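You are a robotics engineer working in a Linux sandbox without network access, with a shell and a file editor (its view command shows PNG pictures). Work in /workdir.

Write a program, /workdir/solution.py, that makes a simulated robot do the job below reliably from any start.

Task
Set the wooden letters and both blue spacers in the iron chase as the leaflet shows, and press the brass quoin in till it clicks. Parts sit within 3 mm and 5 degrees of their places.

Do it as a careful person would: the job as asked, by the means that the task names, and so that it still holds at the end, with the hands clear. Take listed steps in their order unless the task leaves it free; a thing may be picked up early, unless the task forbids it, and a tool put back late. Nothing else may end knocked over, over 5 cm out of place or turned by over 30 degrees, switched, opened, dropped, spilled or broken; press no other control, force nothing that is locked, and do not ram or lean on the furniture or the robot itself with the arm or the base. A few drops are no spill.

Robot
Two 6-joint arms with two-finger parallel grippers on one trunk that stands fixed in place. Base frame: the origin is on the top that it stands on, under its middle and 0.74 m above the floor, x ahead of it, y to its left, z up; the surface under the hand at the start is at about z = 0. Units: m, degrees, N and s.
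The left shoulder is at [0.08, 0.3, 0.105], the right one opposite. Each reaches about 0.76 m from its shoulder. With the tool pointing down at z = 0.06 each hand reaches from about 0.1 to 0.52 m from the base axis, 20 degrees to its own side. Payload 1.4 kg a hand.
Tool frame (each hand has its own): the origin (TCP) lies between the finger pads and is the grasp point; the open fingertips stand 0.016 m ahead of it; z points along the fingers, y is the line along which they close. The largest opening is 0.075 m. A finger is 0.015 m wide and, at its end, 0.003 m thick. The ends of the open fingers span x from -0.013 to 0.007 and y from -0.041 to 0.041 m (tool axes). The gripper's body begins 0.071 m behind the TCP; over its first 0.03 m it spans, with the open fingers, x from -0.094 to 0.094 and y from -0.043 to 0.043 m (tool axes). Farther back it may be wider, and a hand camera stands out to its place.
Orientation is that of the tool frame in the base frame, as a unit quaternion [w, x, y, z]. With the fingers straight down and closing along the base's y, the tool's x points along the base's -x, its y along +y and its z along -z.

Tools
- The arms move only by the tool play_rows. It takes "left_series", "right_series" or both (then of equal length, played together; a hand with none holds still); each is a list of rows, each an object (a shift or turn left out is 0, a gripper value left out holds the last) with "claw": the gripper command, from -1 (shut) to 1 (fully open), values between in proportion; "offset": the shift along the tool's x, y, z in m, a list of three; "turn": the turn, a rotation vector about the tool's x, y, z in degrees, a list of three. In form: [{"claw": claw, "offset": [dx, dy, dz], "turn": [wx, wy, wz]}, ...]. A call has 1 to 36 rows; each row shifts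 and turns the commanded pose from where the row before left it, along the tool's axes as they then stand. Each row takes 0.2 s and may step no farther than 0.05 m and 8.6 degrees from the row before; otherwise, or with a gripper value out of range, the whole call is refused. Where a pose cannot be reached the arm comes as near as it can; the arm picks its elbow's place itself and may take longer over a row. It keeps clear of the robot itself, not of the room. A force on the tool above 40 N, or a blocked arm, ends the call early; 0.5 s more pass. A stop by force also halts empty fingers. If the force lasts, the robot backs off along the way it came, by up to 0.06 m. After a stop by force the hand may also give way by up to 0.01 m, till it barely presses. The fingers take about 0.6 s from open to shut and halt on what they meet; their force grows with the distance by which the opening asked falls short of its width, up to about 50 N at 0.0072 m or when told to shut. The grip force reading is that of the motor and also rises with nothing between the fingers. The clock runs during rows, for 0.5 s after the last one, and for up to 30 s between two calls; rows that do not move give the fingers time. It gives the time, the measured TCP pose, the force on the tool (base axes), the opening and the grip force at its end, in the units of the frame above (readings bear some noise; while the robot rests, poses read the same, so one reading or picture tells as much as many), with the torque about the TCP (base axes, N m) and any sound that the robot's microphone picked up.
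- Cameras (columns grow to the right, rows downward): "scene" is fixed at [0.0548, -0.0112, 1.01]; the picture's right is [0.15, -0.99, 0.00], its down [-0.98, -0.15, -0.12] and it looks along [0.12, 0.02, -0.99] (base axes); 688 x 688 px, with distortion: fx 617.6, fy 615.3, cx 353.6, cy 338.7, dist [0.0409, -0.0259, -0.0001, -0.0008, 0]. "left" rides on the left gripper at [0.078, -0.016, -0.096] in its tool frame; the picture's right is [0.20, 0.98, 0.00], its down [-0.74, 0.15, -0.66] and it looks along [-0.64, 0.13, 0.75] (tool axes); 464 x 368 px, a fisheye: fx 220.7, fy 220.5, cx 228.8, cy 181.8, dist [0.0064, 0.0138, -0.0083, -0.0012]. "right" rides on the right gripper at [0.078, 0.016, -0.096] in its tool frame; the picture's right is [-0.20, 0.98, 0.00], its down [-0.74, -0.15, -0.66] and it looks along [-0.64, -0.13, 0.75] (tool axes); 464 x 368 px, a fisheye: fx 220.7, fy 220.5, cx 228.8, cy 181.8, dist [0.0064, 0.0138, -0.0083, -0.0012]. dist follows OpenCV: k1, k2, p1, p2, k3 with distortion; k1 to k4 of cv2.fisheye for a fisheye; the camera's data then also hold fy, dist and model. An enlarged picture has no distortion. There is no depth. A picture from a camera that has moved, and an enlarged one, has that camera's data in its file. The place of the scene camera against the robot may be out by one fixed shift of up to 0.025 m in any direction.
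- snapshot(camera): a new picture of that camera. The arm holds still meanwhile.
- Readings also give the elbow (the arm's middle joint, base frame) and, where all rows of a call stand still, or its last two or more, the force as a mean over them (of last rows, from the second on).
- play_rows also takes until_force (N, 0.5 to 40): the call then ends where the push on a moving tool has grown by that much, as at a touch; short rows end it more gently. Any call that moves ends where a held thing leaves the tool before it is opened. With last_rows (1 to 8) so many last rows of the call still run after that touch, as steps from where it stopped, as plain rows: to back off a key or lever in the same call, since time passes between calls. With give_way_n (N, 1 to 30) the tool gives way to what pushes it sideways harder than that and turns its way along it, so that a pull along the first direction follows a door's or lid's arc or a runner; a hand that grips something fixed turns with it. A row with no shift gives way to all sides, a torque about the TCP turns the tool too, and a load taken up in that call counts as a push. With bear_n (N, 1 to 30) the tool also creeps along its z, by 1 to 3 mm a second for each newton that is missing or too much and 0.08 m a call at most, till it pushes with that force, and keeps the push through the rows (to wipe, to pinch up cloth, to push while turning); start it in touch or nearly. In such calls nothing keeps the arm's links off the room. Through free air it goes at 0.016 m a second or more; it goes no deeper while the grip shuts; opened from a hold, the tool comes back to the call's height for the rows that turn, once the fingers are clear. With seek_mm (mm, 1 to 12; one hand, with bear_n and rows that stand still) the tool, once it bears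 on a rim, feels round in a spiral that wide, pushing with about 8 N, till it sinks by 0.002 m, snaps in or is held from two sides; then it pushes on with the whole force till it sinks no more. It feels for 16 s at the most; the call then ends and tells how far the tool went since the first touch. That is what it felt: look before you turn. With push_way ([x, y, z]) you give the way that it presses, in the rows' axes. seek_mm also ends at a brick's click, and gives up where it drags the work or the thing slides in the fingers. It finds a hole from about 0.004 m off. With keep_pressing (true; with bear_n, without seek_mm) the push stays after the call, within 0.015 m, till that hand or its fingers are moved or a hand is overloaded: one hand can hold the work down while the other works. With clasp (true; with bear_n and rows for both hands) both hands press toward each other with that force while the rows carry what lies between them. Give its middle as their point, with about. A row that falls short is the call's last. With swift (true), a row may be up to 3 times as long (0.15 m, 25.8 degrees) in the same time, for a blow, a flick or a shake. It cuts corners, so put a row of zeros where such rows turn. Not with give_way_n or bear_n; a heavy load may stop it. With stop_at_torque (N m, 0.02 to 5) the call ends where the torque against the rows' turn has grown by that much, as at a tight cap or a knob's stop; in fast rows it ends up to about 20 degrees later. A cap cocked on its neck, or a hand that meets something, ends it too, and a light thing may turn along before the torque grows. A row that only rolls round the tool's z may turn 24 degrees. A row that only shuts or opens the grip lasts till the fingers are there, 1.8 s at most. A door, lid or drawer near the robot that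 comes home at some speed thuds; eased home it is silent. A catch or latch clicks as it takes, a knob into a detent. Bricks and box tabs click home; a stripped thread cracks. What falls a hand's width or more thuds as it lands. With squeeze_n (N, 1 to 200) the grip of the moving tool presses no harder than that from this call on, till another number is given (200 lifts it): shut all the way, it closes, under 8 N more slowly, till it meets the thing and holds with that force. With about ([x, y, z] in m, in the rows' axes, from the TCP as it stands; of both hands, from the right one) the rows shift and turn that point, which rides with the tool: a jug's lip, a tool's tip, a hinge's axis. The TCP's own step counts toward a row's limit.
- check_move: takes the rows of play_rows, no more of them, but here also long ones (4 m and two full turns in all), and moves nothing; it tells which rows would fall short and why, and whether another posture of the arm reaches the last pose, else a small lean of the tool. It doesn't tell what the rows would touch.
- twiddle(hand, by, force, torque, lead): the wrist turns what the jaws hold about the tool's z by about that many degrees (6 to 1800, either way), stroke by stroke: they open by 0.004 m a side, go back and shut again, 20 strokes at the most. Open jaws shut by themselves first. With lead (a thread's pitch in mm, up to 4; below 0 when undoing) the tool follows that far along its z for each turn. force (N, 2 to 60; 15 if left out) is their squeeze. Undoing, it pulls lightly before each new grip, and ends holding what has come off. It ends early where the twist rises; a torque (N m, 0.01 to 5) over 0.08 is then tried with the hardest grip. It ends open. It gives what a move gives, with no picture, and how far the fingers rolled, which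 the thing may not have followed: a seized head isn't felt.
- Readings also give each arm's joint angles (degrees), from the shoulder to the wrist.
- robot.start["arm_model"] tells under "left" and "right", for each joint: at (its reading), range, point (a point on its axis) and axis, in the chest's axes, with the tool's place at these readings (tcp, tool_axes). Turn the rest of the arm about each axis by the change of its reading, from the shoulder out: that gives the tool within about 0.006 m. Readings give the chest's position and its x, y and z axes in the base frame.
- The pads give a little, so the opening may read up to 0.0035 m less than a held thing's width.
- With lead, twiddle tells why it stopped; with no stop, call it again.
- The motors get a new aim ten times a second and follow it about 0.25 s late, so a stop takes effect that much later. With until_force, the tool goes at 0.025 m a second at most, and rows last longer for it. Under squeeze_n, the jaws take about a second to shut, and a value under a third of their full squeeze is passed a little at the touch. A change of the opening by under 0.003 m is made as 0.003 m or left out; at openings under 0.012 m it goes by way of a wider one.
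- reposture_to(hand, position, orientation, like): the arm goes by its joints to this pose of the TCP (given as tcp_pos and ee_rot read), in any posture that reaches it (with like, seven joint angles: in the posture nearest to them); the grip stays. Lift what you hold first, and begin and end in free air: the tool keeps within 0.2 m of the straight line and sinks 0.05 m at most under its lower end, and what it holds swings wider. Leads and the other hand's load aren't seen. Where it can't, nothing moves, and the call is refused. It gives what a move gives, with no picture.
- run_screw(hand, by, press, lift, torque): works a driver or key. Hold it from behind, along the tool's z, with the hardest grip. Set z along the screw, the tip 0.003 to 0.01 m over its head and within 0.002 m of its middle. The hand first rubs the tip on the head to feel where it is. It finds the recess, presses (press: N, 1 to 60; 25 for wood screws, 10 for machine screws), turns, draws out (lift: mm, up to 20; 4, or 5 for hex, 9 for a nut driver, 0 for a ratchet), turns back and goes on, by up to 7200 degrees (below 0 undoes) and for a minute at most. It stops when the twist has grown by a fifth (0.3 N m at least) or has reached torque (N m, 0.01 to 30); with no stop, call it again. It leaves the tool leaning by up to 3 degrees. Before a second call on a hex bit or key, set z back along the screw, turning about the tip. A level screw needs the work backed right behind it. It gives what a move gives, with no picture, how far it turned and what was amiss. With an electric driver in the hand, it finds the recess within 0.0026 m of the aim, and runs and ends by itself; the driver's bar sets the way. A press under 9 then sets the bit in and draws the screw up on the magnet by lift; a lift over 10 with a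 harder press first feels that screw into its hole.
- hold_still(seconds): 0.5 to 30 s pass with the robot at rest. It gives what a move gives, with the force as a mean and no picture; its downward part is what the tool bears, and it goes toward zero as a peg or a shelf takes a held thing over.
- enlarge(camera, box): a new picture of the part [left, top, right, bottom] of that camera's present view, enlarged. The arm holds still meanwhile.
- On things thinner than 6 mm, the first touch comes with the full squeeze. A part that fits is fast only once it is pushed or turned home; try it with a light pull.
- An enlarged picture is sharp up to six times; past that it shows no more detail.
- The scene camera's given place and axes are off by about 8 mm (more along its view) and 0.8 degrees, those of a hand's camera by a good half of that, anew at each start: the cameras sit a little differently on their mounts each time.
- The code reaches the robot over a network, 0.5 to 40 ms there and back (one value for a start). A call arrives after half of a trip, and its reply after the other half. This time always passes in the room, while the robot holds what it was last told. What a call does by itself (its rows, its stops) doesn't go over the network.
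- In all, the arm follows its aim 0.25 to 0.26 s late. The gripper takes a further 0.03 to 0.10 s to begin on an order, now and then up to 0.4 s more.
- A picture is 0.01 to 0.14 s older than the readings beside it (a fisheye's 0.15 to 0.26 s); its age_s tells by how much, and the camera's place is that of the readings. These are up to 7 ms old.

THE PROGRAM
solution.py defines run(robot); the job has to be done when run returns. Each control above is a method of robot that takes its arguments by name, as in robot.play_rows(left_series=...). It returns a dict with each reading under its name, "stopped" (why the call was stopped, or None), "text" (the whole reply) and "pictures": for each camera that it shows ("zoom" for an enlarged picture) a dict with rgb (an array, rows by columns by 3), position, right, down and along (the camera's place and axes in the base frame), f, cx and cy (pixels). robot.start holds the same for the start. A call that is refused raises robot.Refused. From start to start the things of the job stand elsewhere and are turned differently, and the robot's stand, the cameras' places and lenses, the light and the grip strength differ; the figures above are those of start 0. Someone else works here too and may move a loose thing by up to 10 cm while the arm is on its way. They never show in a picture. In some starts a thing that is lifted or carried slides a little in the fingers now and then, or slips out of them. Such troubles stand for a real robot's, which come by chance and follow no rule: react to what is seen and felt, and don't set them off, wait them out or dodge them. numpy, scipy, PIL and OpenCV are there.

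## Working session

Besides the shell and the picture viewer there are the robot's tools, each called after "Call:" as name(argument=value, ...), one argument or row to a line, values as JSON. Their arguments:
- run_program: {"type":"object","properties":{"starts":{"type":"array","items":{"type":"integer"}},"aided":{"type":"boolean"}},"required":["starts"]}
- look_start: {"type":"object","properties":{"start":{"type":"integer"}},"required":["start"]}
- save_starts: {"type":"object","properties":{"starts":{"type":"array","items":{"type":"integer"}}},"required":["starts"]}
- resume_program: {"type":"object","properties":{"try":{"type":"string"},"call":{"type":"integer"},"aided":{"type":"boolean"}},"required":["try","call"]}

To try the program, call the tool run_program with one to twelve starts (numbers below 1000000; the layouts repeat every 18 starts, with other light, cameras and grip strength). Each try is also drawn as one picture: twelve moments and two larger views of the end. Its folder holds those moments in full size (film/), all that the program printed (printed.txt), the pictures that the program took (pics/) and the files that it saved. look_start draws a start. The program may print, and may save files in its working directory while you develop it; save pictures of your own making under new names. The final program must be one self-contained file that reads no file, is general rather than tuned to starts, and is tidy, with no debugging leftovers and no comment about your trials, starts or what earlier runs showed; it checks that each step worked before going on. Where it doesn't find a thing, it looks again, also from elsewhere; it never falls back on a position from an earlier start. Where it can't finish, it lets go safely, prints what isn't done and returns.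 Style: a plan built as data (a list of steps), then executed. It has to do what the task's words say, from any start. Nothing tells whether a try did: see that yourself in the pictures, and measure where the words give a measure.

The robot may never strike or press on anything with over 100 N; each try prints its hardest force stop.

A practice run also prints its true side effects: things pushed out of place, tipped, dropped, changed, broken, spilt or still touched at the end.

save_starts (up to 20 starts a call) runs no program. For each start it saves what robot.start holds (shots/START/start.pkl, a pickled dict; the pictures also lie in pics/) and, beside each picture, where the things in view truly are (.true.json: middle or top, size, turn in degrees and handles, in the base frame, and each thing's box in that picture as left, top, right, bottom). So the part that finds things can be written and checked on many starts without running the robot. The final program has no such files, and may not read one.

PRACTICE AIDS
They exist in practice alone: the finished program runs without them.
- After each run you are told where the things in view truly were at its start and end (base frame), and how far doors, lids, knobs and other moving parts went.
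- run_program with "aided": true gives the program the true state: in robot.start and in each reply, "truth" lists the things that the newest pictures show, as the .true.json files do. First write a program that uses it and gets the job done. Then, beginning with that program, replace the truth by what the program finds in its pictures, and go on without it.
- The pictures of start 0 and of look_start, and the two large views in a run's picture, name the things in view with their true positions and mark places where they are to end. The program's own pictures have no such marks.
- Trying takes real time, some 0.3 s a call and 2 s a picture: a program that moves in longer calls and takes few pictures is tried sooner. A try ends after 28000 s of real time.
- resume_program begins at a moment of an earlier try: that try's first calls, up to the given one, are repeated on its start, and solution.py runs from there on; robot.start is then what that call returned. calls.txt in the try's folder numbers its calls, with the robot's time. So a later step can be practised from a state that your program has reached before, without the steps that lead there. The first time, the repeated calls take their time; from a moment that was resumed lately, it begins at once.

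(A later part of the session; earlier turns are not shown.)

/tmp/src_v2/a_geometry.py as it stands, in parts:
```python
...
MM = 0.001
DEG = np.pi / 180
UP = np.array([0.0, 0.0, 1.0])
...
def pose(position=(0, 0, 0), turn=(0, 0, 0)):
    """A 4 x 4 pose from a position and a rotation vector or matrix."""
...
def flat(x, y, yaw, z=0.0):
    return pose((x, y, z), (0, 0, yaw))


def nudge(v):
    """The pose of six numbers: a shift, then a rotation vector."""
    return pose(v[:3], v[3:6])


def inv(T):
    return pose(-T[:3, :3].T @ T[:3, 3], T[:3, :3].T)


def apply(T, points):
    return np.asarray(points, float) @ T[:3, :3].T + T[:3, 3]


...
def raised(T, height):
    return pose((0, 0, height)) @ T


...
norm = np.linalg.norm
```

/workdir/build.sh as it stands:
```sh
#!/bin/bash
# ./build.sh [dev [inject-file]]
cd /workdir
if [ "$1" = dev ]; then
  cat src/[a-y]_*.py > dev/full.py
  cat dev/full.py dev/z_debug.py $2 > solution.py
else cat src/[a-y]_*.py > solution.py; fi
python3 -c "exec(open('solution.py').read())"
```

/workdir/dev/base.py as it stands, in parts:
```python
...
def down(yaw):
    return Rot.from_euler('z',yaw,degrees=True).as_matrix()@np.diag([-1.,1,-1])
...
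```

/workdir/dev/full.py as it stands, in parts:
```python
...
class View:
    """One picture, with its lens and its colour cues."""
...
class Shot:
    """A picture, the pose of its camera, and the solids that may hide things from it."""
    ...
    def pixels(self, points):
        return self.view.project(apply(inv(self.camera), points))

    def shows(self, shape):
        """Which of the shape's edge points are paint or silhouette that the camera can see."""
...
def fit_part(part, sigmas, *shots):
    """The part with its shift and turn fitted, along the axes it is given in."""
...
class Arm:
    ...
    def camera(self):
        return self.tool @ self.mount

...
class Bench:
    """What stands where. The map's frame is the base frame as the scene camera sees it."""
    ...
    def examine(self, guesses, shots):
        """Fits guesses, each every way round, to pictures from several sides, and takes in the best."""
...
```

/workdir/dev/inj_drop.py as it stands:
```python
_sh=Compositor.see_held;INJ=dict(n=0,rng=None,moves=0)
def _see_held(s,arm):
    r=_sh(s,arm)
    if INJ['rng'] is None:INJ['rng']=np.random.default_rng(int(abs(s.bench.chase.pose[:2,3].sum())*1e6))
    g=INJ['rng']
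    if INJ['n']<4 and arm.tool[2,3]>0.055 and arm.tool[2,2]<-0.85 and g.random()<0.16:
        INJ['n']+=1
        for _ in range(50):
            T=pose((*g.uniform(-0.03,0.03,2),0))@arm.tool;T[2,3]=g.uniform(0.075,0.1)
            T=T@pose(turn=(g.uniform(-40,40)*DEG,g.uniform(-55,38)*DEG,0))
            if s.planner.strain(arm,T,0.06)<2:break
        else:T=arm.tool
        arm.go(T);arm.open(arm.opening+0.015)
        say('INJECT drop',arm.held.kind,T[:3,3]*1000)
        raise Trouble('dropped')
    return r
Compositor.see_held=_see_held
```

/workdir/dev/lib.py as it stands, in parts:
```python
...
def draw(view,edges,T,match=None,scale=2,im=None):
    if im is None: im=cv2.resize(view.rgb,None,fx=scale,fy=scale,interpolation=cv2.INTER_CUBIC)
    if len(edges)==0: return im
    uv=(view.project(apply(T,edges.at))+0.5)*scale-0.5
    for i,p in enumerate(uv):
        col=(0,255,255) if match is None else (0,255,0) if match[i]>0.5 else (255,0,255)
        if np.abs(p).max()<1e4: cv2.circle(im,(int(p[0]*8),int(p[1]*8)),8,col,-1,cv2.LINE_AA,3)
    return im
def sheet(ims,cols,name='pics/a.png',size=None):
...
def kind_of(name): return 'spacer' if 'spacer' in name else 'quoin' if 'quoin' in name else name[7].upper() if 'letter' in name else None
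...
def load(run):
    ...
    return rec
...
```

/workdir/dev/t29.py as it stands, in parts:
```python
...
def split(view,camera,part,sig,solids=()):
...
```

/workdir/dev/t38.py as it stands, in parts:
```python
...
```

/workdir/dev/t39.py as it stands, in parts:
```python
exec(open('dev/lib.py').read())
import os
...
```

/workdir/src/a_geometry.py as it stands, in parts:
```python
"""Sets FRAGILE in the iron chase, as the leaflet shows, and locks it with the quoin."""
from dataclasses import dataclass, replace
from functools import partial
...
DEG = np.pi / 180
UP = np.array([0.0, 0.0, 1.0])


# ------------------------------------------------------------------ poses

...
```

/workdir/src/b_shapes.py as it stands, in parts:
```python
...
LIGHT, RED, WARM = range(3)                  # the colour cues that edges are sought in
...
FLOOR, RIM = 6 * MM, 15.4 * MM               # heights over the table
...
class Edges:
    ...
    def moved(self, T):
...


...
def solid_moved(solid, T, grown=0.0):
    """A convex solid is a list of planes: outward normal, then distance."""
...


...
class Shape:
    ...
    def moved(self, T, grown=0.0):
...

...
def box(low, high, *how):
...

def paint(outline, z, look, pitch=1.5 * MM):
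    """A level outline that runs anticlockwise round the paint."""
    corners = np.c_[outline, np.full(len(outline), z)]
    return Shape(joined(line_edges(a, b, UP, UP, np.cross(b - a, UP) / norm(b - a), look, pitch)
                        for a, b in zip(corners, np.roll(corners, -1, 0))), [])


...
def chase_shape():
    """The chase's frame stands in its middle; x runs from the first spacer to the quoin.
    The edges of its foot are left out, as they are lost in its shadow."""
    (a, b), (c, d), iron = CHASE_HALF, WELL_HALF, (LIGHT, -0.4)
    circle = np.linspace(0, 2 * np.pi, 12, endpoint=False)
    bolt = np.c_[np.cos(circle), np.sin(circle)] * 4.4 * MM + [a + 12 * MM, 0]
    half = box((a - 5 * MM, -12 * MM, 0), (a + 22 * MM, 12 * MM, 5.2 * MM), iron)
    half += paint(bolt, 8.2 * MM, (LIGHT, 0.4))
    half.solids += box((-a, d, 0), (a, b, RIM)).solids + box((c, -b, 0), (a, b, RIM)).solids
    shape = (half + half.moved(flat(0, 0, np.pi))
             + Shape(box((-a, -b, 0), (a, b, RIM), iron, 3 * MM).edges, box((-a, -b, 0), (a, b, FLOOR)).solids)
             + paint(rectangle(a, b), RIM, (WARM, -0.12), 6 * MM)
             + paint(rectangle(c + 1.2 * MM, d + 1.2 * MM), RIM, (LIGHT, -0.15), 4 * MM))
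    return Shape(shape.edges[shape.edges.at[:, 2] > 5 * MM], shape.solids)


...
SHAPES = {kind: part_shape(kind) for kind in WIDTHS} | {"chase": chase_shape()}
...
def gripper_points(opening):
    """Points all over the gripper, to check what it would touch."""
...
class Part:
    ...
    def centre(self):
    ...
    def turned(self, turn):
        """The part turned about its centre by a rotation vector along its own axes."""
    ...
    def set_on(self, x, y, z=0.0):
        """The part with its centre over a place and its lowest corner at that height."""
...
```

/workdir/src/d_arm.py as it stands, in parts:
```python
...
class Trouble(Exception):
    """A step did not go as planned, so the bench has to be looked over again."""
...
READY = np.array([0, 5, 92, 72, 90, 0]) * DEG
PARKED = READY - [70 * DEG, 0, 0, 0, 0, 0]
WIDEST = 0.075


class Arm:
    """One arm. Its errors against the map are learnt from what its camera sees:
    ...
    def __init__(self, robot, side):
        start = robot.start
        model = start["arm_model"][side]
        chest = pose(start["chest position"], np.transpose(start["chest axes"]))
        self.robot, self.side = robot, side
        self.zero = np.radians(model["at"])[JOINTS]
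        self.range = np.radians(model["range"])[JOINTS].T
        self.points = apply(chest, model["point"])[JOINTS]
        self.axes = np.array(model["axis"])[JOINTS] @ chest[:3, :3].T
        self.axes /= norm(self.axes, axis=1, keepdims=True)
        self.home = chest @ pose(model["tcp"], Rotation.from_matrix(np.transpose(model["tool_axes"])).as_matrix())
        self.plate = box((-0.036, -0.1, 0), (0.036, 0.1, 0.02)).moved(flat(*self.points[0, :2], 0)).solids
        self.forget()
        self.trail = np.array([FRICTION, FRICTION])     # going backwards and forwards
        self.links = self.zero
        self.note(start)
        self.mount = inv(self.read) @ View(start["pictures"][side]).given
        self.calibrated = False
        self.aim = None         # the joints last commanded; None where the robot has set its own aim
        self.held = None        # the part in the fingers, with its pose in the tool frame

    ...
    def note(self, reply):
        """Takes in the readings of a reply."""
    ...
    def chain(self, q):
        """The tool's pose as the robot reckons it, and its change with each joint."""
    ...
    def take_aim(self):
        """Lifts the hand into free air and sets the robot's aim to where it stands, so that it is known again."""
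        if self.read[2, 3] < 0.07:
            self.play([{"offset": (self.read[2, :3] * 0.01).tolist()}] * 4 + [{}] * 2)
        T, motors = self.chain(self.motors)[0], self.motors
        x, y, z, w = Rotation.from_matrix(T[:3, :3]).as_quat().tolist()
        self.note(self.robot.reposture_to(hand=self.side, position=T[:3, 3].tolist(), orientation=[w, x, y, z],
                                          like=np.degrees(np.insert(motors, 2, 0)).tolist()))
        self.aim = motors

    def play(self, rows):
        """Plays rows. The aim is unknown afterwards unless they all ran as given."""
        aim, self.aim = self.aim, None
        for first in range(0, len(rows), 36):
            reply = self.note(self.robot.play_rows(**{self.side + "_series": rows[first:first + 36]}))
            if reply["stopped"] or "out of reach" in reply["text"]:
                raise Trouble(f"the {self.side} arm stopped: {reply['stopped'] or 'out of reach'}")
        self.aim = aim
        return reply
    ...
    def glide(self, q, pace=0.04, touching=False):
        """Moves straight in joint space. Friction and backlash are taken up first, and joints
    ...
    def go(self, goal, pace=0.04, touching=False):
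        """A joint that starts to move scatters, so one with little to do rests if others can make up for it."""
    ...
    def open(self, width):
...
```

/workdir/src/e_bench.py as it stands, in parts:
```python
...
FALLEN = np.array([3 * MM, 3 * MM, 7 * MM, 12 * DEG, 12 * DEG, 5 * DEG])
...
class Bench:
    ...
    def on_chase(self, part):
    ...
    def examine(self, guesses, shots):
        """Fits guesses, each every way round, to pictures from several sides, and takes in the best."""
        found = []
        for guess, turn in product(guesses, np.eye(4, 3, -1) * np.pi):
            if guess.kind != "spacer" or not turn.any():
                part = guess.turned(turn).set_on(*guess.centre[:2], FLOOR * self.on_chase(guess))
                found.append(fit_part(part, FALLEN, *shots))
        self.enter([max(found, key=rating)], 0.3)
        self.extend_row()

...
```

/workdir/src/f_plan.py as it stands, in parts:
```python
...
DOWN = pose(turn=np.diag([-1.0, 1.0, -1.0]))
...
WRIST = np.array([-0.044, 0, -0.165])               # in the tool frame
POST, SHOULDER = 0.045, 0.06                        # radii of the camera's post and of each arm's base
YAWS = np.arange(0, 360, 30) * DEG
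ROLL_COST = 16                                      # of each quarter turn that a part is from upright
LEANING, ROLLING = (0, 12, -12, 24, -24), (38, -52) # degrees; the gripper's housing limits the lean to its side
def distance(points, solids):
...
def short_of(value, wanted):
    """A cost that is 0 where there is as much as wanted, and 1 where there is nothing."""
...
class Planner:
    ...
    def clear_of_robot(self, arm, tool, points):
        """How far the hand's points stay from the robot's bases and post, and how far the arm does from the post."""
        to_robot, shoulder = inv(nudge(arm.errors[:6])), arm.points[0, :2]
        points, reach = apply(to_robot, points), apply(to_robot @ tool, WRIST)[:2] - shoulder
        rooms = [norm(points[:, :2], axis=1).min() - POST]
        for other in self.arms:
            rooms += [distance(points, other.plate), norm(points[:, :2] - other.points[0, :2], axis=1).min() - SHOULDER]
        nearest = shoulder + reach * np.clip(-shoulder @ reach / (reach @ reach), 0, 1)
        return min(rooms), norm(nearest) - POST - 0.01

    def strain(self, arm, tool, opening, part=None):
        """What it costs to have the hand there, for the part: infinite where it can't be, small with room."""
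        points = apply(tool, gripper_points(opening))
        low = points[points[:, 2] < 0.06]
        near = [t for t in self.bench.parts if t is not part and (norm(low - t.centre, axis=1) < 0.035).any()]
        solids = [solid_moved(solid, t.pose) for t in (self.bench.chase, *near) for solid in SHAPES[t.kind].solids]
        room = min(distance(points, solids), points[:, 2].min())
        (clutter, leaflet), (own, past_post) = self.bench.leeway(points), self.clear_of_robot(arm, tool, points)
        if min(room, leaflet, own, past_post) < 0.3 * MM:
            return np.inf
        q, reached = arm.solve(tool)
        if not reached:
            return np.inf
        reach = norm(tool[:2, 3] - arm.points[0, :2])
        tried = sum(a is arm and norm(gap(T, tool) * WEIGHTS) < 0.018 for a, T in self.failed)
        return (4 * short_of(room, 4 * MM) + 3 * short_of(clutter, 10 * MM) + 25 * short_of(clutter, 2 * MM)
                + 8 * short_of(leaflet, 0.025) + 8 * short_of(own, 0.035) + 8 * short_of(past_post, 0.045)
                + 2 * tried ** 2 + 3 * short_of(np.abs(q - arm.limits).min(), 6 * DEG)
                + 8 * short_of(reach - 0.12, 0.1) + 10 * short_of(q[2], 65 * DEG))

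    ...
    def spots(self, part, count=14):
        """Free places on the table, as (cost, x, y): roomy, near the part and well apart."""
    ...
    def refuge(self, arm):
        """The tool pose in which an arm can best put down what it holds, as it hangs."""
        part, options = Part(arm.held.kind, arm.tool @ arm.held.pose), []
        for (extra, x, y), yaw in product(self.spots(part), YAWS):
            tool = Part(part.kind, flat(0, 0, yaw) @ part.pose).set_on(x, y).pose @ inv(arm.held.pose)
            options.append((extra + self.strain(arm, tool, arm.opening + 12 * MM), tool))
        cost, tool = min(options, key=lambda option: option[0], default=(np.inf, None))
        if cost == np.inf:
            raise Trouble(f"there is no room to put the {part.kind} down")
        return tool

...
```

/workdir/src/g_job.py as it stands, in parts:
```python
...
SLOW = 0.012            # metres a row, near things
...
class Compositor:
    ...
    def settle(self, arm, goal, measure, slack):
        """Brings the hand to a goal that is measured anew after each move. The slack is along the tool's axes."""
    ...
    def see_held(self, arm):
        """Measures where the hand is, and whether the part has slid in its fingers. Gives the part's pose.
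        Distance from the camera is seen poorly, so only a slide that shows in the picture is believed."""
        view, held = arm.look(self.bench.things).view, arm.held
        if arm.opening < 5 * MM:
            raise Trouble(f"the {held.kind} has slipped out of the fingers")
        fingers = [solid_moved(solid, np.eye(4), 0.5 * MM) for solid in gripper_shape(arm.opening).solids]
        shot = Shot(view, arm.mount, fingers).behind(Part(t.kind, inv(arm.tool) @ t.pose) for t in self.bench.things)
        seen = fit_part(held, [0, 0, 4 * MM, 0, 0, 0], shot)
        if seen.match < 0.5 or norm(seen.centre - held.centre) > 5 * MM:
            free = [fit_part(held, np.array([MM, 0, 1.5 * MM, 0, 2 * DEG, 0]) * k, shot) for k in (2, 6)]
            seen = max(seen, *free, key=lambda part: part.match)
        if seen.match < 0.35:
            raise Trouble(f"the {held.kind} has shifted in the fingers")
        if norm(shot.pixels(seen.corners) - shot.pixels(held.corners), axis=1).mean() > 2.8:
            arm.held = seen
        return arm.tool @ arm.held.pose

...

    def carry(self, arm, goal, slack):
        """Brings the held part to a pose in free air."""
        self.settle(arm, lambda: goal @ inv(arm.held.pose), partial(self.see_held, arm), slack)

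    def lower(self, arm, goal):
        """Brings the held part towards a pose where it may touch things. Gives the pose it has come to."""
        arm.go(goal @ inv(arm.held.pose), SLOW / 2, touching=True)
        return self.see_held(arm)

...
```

```bash
cd /workdir && cp -r src /tmp/src_v3 && python3 - <<'EOF'
import re
def sub(f,a,b):
    s=open(f).read();assert s.count(a)==1,(f,a,s.count(a));open(f,'w').write(s.replace(a,b))
sub('src/a_geometry.py','from dataclasses import','from contextlib import suppress\nfrom dataclasses import')
sub('src/b_shapes.py','''def paint(outline, z''','''def column(x, y, radius, height):
    """An upright cylinder, as a solid."""
    return np.vstack([np.c_[CIRCLE, np.zeros(len(CIRCLE)), CIRCLE @ (x, y) + radius], (*UP, height)])


def paint(outline, z''')
sub('src/b_shapes.py','''    circle = np.linspace(0, 2 * np.pi, 12, endpoint=False)
    bolt = np.c_[np.cos(circle), np.sin(circle)] * 4.4 * MM + [a + 12 * MM, 0]
''','')
sub('src/b_shapes.py','half += paint(bolt, 8.2 * MM, (LIGHT, 0.4))','half += paint(CIRCLE * 4.4 * MM + [a + 12 * MM, 0], 8.2 * MM, (LIGHT, 0.4))     # the head of its bolt')
sub('src/a_geometry.py','UP = np.array([0.0, 0.0, 1.0])\n','UP = np.array([0.0, 0.0, 1.0])\nYAWS = np.arange(0, 360, 30) * DEG\nCIRCLE = np.c_[np.cos(YAWS), np.sin(YAWS)]\n')
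sub('src/f_plan.py','YAWS = np.arange(0, 360, 30) * DEG\n','')
sub('src/d_arm.py','''        self.plate = box((-0.036, -0.1, 0), (0.036, 0.1, 0.02)).moved(flat(*self.points[0, :2], 0)).solids
''','''        self.stand = [solid_moved(solid, flat(*self.points[0, :2], 0)) for solid in STAND]
''')
sub('src/d_arm.py','WIDEST = 0.075\n','''WIDEST = 0.075
POST = [column(0, 0, 0.02, 1), column(0, 0, 0.052, 0.075)]          # the scene camera stands on it
STAND = [column(0, 0, 0.035, 1), column(0, 0, 0.066, 0.14), *box((-0.056, -0.12, 0), (0.056, 0.12, 0.04)).solids]
''')
sub('src/d_arm.py','''        """Lifts the hand into free air and sets the robot's aim to where it stands, so that it is known again."""
        if self.read[2, 3] < 0.07:
            self.play([{"offset": (self.read[2, :3] * 0.01).tolist()}] * 4 + [{}] * 2)
        T, motors = self.chain(self.motors)[0], self.motors
        x, y, z, w = Rotation.from_matrix(T[:3, :3]).as_quat().tolist()
        self.note(self.robot.reposture_to(hand=self.side, position=T[:3, 3].tolist(), orientation=[w, x, y, z],
                                          like=np.degrees(np.insert(motors, 2, 0)).tolist()))
        self.aim = motors
''','''        """Lifts the hand into free air and sets the robot's aim to where it stands, so that it is known again.
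        The robot refuses that where the arm is close to its body, so there the arm backs away first."""
        for _ in range(5):
            if self.read[2, 3] < 0.07:
                with suppress(Trouble):
                    self.play([{"offset": (self.read[2, :3] * 0.01).tolist()}] * 4 + [{}] * 2)
            T, self.aim = self.chain(self.motors)[0], self.motors
            x, y, z, w = Rotation.from_matrix(T[:3, :3]).as_quat().tolist()
            with suppress(self.robot.Refused):
                return self.note(self.robot.reposture_to(
                    hand=self.side, position=T[:3, 3].tolist(), orientation=[w, x, y, z],
                    like=np.degrees(np.insert(self.aim, 2, 0)).tolist()))
            with suppress(Trouble):
                self.glide(self.links + 0.15 * (READY - self.links), touching=True)
            self.aim = None
        raise Trouble(f"the {self.side} arm is stuck")
''')
sub('src/f_plan.py','''POST, SHOULDER = 0.045, 0.06                        # radii of the camera's post and of each arm's base
''','')
sub('src/f_plan.py','''        """How far the hand's points stay from the robot's bases and post, and how far the arm does from the post."""
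        to_robot, shoulder = inv(nudge(arm.errors[:6])), arm.points[0, :2]
        points, reach = apply(to_robot, points), apply(to_robot @ tool, WRIST)[:2] - shoulder
        rooms = [norm(points[:, :2], axis=1).min() - POST]
        for other in self.arms:
            rooms += [distance(points, other.plate), norm(points[:, :2] - other.points[0, :2], axis=1).min() - SHOULDER]
        nearest = shoulder + reach * np.clip(-shoulder @ reach / (reach @ reach), 0, 1)
        return min(rooms), norm(nearest) - POST - 0.01

    def strain(self, arm, tool, opening, part=None):
        """What it costs to have the hand there, for the part: infinite where it can't be, small with room."""
        points = apply(tool, gripper_points(opening))
        low = points[points[:, 2] < 0.06]
        near = [t for t in self.bench.parts if t is not part and (norm(low - t.centre, axis=1) < 0.035).any()]
        solids = [solid_moved(solid, t.pose) for t in (self.bench.chase, *near) for solid in SHAPES[t.kind].solids]
        room = min(distance(points, solids), points[:, 2].min())
''','''        """How far the hand's points stay from the arms' stands and the post, and the arm from the post."""
        to_robot, shoulder = inv(nudge(arm.errors[:6])), arm.points[0, :2]
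        reach = apply(to_robot @ tool, WRIST)[:2] - shoulder
        nearest = shoulder + reach * np.clip(-shoulder @ reach / (reach @ reach), 0, 1)
        return distance(apply(to_robot, points), POST + self.arms[0].stand + self.arms[1].stand), norm(nearest) - 0.05

    def room(self, points, part=None):
        """How far the points stay from the table, the chase and all parts but this one."""
        low = points[points[:, 2] < 0.06]
        near = [t for t in self.bench.parts if t is not part and (norm(low - t.centre, axis=1) < 0.035).any()]
        solids = [solid_moved(solid, t.pose) for t in (self.bench.chase, *near) for solid in SHAPES[t.kind].solids]
        return min(distance(points, solids), points[:, 2].min())

    def strain(self, arm, tool, opening, part=None):
        """What it costs to have the hand there, for the part: infinite where it can't be, small with room."""
        points = apply(tool, gripper_points(opening))
        room = self.room(points, part)
''')
sub('src/f_plan.py','''                + 8 * short_of(leaflet, 0.025) + 8 * short_of(own, 0.035) + 8 * short_of(past_post, 0.045)
                + 2 * tried ** 2 +''','''                + 8 * short_of(leaflet, 0.025) + 30 * short_of(own, 0.03) + 8 * short_of(past_post, 0.05)
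                + 4 * tried ** 2 +''')
sub('src/f_plan.py','''        """The tool pose in which an arm can best put down what it holds, as it hangs."""
        part, options = Part(arm.held.kind, arm.tool @ arm.held.pose), []
        for (extra, x, y), yaw in product(self.spots(part), YAWS):
            tool = Part(part.kind, flat(0, 0, yaw) @ part.pose).set_on(x, y).pose @ inv(arm.held.pose)
            options.append((extra + self.strain(arm, tool, arm.opening + 12 * MM), tool))
''','''        """The tool pose in which an arm can best put down what it holds: as it hangs, or else straight down."""
        part, options = Part(arm.held.kind, arm.tool @ arm.held.pose), []
        turns = (0, pose(turn=arm.tool[:3, :3])), (5, DOWN)
        for (extra, x, y), yaw, (cost, turn) in product(self.spots(part), YAWS, turns):
            tool = flat(x, y, yaw) @ turn
            tool = raised(tool, MM - apply(tool, arm.outline)[:, 2].min())
            cost += extra + apply(tool, arm.held.corners)[:, 2].min() / MM
            options.append((cost + self.strain(arm, tool, arm.opening + 12 * MM), tool))
''')
sub('src/g_job.py','''            free = [fit_part(held, np.array([MM, 0, 1.5 * MM, 0, 2 * DEG, 0]) * k, shot) for k in (2, 6)]
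''','''            sigmas = np.array([MM, 0, 1.5 * MM, 0, 2 * DEG * (held.pose[2, 2] < -0.85), 0])
            free = [fit_part(held, sigmas * k, shot) for k in (2, 6)]
''')
sub('src/g_job.py','''        Distance from the camera is seen poorly, so only a slide that shows in the picture is believed."""''','''        Distance from the camera is seen poorly, so only a slide that shows in the picture is believed,
        and a turn only where the part's top faces the hand."""''')
sub('src/g_job.py','''    def carry(self, arm, goal, slack):
        """Brings the held part to a pose in free air."""
        self.settle(arm, lambda: goal @ inv(arm.held.pose), partial(self.see_held, arm), slack)
''','''    def tool_for(self, arm, goal):
        """The tool pose that has the held part at the goal."""
        tool = goal @ inv(arm.held.pose)
        if self.planner.room(apply(tool, gripper_points(arm.opening))) < -3 * MM:
            raise Trouble(f"the {arm.held.kind} has slid too far in the fingers")
        return tool

    def carry(self, arm, goal, slack):
        """Brings the held part to a pose in free air."""
        self.settle(arm, partial(self.tool_for, arm, goal), partial(self.see_held, arm), slack)
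''')
sub('src/g_job.py','arm.go(goal @ inv(arm.held.pose), SLOW / 2, touching=True)','arm.go(self.tool_for(arm, goal), SLOW / 2, touching=True)')
sub('src/e_bench.py','''        for guess, turn in product(guesses, np.eye(4, 3, -1) * np.pi):
            if guess.kind != "spacer" or not turn.any():
                part = guess.turned(turn).set_on(*guess.centre[:2], FLOOR * self.on_chase(guess))
                found.append(fit_part(part, FALLEN, *shots))
''','''        for guess, flip, roll in product(guesses, YAWS[::6], YAWS[::3]):
            if guess.kind != "spacer" or flip == roll == 0:
                part = guess.turned((flip, 0, 0)).turned((0, roll, 0))
                found.append(fit_part(part.set_on(*guess.centre[:2], FLOOR * self.on_chase(guess)), FALLEN, *shots))
''')
EOF
./build.sh dev dev/inj_drop.py; grep -h EXAMINE runs/026_start*/dbg.txt | cut -c1-200; python3 dev/t38.py 026_start12 0
```

```text
[217 342.9 p99] EXAMINE 5 [('L', 0.46, 0.07, [-0.96, -0.27, 0.1], 'TRUE err [-0.07 -0.47  0.33] yaw 64.2 tilt 87')]
[265 433.7 p116] EXAMINE 4 [('L', 0.7, 0.0, [-1.0, -0.07, 0.01], 'TRUE err [-0.74  0.43  0.8 ] yaw -3.7 tilt 90')]
[307 521.8 p130] EXAMINE 5 [('L', 0.91, 0.0, [0.01, -0.02, -1.0], 'TRUE err [-0.17 -0.21 -0.15] yaw -43.1 tilt 180')]
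[351 619.8 p144] EXAMINE 3 [('L', 0.75, 0.0, [-0.98, -0.06, 0.18], 'TRUE err [-0.57  0.05  0.53] yaw -2.9 tilt 90')]
[526 901.6 p215] EXAMINE 3 [('A', 0.74, 0.32, [1.0, 0.0, -0.0], 'TRUE err [-0.37 -1.18 -0.68] yaw 0.4 tilt 90')]
[589 1029.7 p236] EXAMINE 3 []
[605 1069.7 p239] EXAMINE 4 [('A', 0.65, 0.13, [1.0, -0.01, -0.07], 'TRUE err [ 0.85 -0.87  0.07] yaw 0.7 tilt 90')]
[149 229.5 p73] EXAMINE 3 [('L', 0.71, 0.41, [-0.02, -0.01, 1.0], 'TRUE err [-0.2   0.26 -0.88] yaw 0.5 tilt 0')]
[183 288.9 p86] EXAMINE 4 [('L', 0.53, 0.0, [0.95, -0.3, 0.01], 'TRUE err [ 0.25  0.6  -0.44] yaw -72.4 tilt 90')]
[245 403.0 p110] EXAMINE 4 [('L', 0.45, 0.0, [0.86, -0.38, -0.35], 'TRUE err [-0.58  0.97  1.1 ] yaw -69.5 tilt 95')]
[282 468.4 p125] EXAMINE 4 [('L', 0.65, 0.0, [0.18, 0.03, -0.98], 'TRUE err [-0.2   0.95 -0.46] yaw 71.4 tilt 90')]
[297 437.8 p133] EXAMINE 5 [('A', 0.74, 0.41, [-0.16, -0.29, 0.94], 'TRUE err [-0.07 -1.09  0.31] yaw 1.8 tilt 20')]
[367 574.4 p158] EXAMINE 5 [('A', 0.61, 0.42, [-0.01, -1.0, -0.02], 'TRUE err [-0.17 -1.47  0.1 ] yaw 0.8 tilt 90')]
[482 771.5 p204] EXAMINE 4 [('R', 0.66, 0.0, [0.48, 0.07, -0.87], 'TRUE err [-0.12 -0.    2.05] yaw -16.8 tilt 154')]
[538 888.2 p224] EXAMINE 5 [('R', 0.59, 0.0, [-0.05, 0.11, -0.99], 'TRUE err [-1.49 -2.32 -2.89] yaw -48.9 tilt 90')]
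[631 1056.6 p261] EXAMINE 3 [('F', 0.58, 0.35, [-1.0, -0.03, -0.03], 'TRUE err [ 0.97 -1.   -0.61] yaw -70.4 tilt 90')]
[143 218.7 p70] EXAMINE 4 [('E', 0.95, 0.0, [0.0, -0.05, -1.0], 'TRUE err [-0.28  0.66 -0.37] yaw -5.0 tilt 180')]
[193 331.8 p87] EXAMINE 5 []
[218 391.4 p95] EXAMINE 5 []
[243 450.7 p103] EXAMINE 5 []
[268 509.9 p111] EXAMINE 5 [('E', 0.34, 0.07, [-0.96, 0.03, -0.27], 'TRUE err [ 8.38  1.54 -9.6 ] yaw -87.2 tilt 90')]
[301 591.4 p122] EXAMINE 5 []
[326 650.8 p130] EXAMINE 5 []
[351 710.4 p138] EXAMINE 5 []
[376 769.5 p146] EXAMINE 5 []
[401 829.0 p154] EXAMINE 5 []
[426 888.0 p162] EXAMINE 5 []
[451 947.5 p170] EXAMINE 5 [('E', 0.34, 0.0, [-0.96, 0.03, -0.27], 'TRUE err [ 8.43  1.52 -9.98] yaw -87.0 tilt 90')]
[131 183.9 p69] EXAMINE 4 [('E', 0.47, 0.23, [0.93, -0.33, -0.19], 'TRUE err [0.15 1.14 1.58] yaw -86.7 tilt 95')]
[176 279.8 p85] EXAMINE 4 [('E', 0.68, 0.15, [1.0, 0.03, 0.03], 'TRUE err [-0.11  0.52 -0.09] yaw -1.7 tilt 90')]
[241 394.4 p110] EXAMINE 3 [('E', 0.71, 0.0, [-0.03, -0.03, -1.0], 'TRUE err [ 0.51  1.64 -1.67] yaw -35.9 tilt 90')]
[264 396.8 p119] EXAMINE 5 [('G', 0.79, 0.48, [-0.63, 0.01, 0.78], 'TRUE err [ 0.24 -0.25 -0.52] yaw 0.5 tilt 39')]
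[392 634.8 p167] EXAMINE 4 [('A', 0.78, 0.39, [-0.02, -1.0, 0.0], 'TRUE err [-0.76 -0.45 -0.48] yaw 0.6 tilt 90')]
[444 746.6 p184] EXAMINE 5 [('A', 0.8, 0.35, [0.01, -1.0, -0.01], 'TRUE err [-0.65 -0.32 -0.32] yaw -0.3 tilt 90')]
[510 874.1 p208] EXAMINE 4 [('A', 0.66, 0.22, [0.0, 0.44, 0.9], 'TRUE err [-0.25  0.71 -0.59] yaw 0.1 tilt 30')]
[613 1048.8 p248] EXAMINE 5 [('R', 0.35, 0.0, [0.06, -0.06, -1.0], 'TRUE err [ 1.81  0.63 -3.05] yaw -8.8 tilt 90')]
[658 1149.0 p265] EXAMINE 4 [('R', 0.74, 0.0, [-0.0, -1.0, 0.05], 'TRUE err [-1.21 -1.34 -1.46] yaw 0.0 tilt 90')]
[706 1246.3 p282] EXAMINE 5 [('R', 0.74, 0.32, [-0.02, 1.0, -0.01], 'TRUE err [-0.28 -0.26 -1.01] yaw -0.7 tilt 90')]
[{'name': 'letter l block', 'centre': [0.223, 0.08, 0.021], 'size': [0.02, 0.036, 0.023], 'yaw': 180.0, 'tilt': 87, 'foot_top_z': [0.006, 0.037]}] [0.01 0.01 0.  ]
L [0.23 0.09 0.01] [0. 0. 1.]
L [0.23 0.09 0.01] [-1.  0.  0.]
L [0.24 0.09 0.02] [0. 1. 0.]
```

View /workdir/pics/a.png

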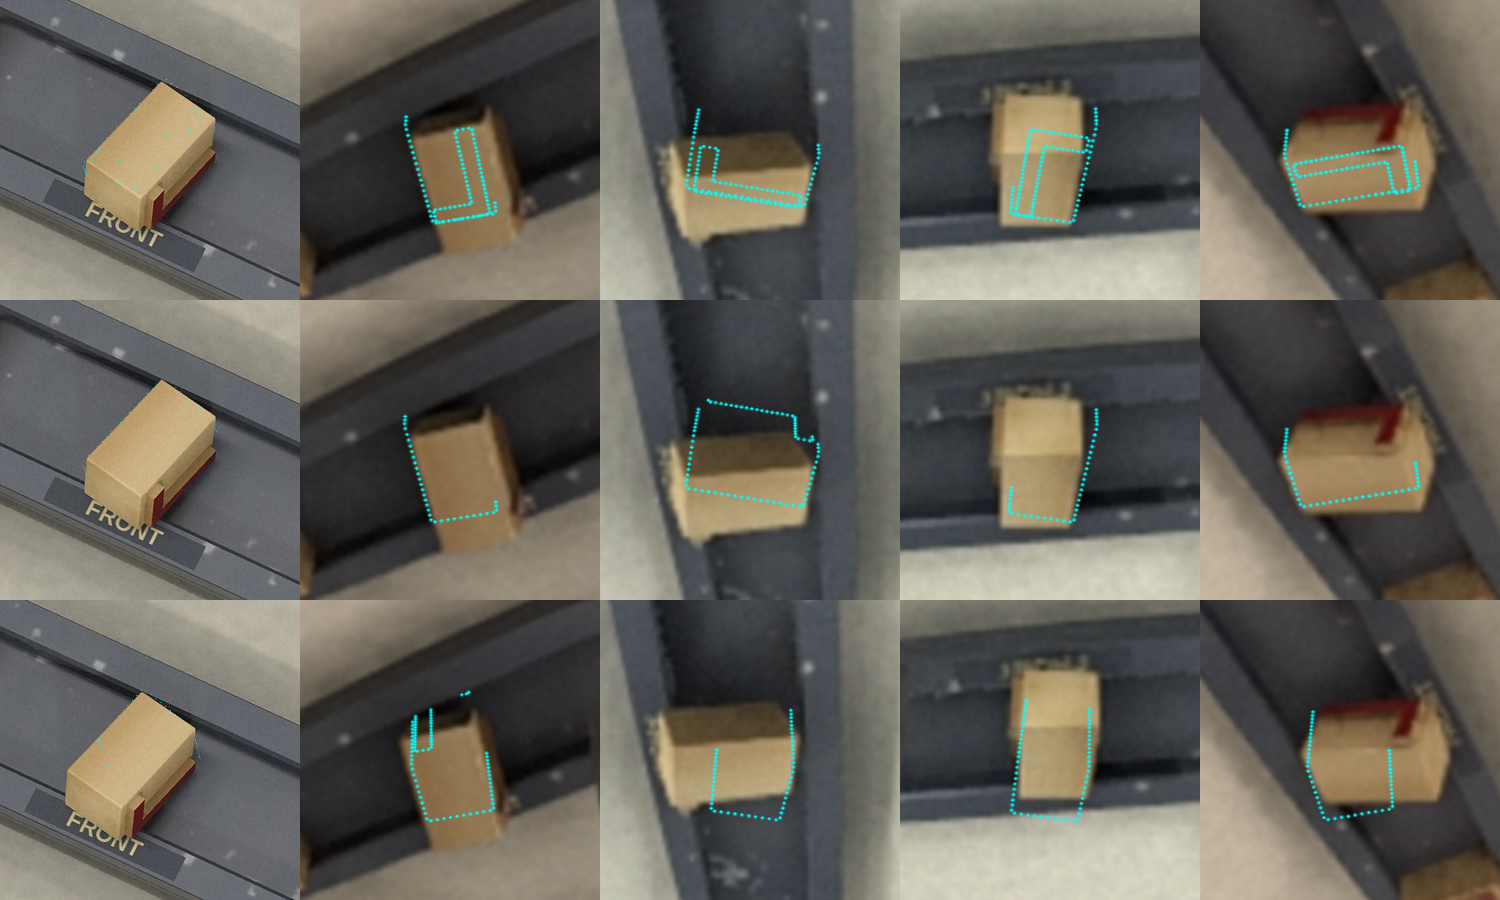

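```bash
cd /workdir && cat > dev/t40.py <<'EOF'
exec(open('dev/lib.py').read())
rows=[]
for a in sys.argv[1:]:
    run,i=a.split(':');rec=load(run);e=rec['exams'][int(i)]
    shots=[Shot(View(p),c,s) for p,c,s in e['shots']]
    G=[Part(*g) for g in e['guesses']]
    b=Bench(None);b.chase=Part('chase',e['chase']);b.examine(G,shots);g=(b.parts or G)[0]
    tr=min([t for t in e['truth'] if kind_of(t['name'])==G[0].kind] or [None],key=lambda t:t and norm(G[0].centre-e['shift']-t['centre']))
    print(a,g.kind,round(g.match,2),round(g.paint,2),g.pose[2,:3].round(2),tr and tr['tilt'])
    ims=[]
    for s in shots:
        sh=g.shape;im=draw(s.view,sh.edges[s.shows(sh)],inv(s.camera),scale=3)
        u,v=(s.pixels(g.centre[None])[0]*3).astype(int);h=int(s.view.f[0]*3*0.035/norm(s.camera[:3,3]-g.centre))
        im=cv2.copyMakeBorder(im,900,900,900,900,0)[v+900-h:v+900+h,u+900-h:u+900+h];ims.append(cv2.resize(im,(220,220),interpolation=cv2.INTER_AREA))
    cv2.putText(ims[0],a[4:],(3,14),0,0.5,(255,255,0))
    rows+=ims+[ims[0]*0]*(5-len(ims))
sheet(rows,5)
EOF
python3 dev/t40.py 026_start12:1 026_start12:3 026_start13:1 026_start13:3 026_start2:3 026_start7:2 026_start9:4 026_start9:5
```

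```text
026_start12:1 L 0.71 0.0 [-1.   -0.07  0.01] 90
026_start12:3 L 0.75 0.0 [-0.98 -0.06  0.18] 90
026_start13:1 L 0.53 0.0 [ 0.95 -0.3   0.01] 90
026_start13:3 L 0.65 0.0 [ 0.18  0.03 -0.98] 90
026_start2:3 R 0.59 0.0 [-0.05  0.11 -0.99] 90
026_start7:2 E 0.71 0.0 [-0.03 -0.03 -1.  ] 90
026_start9:4 R 0.46 0.0 [ 0.01  0.6  -0.8 ] 90
026_start9:5 R 0.74 0.0 [-0.   -1.    0.05] 90
```

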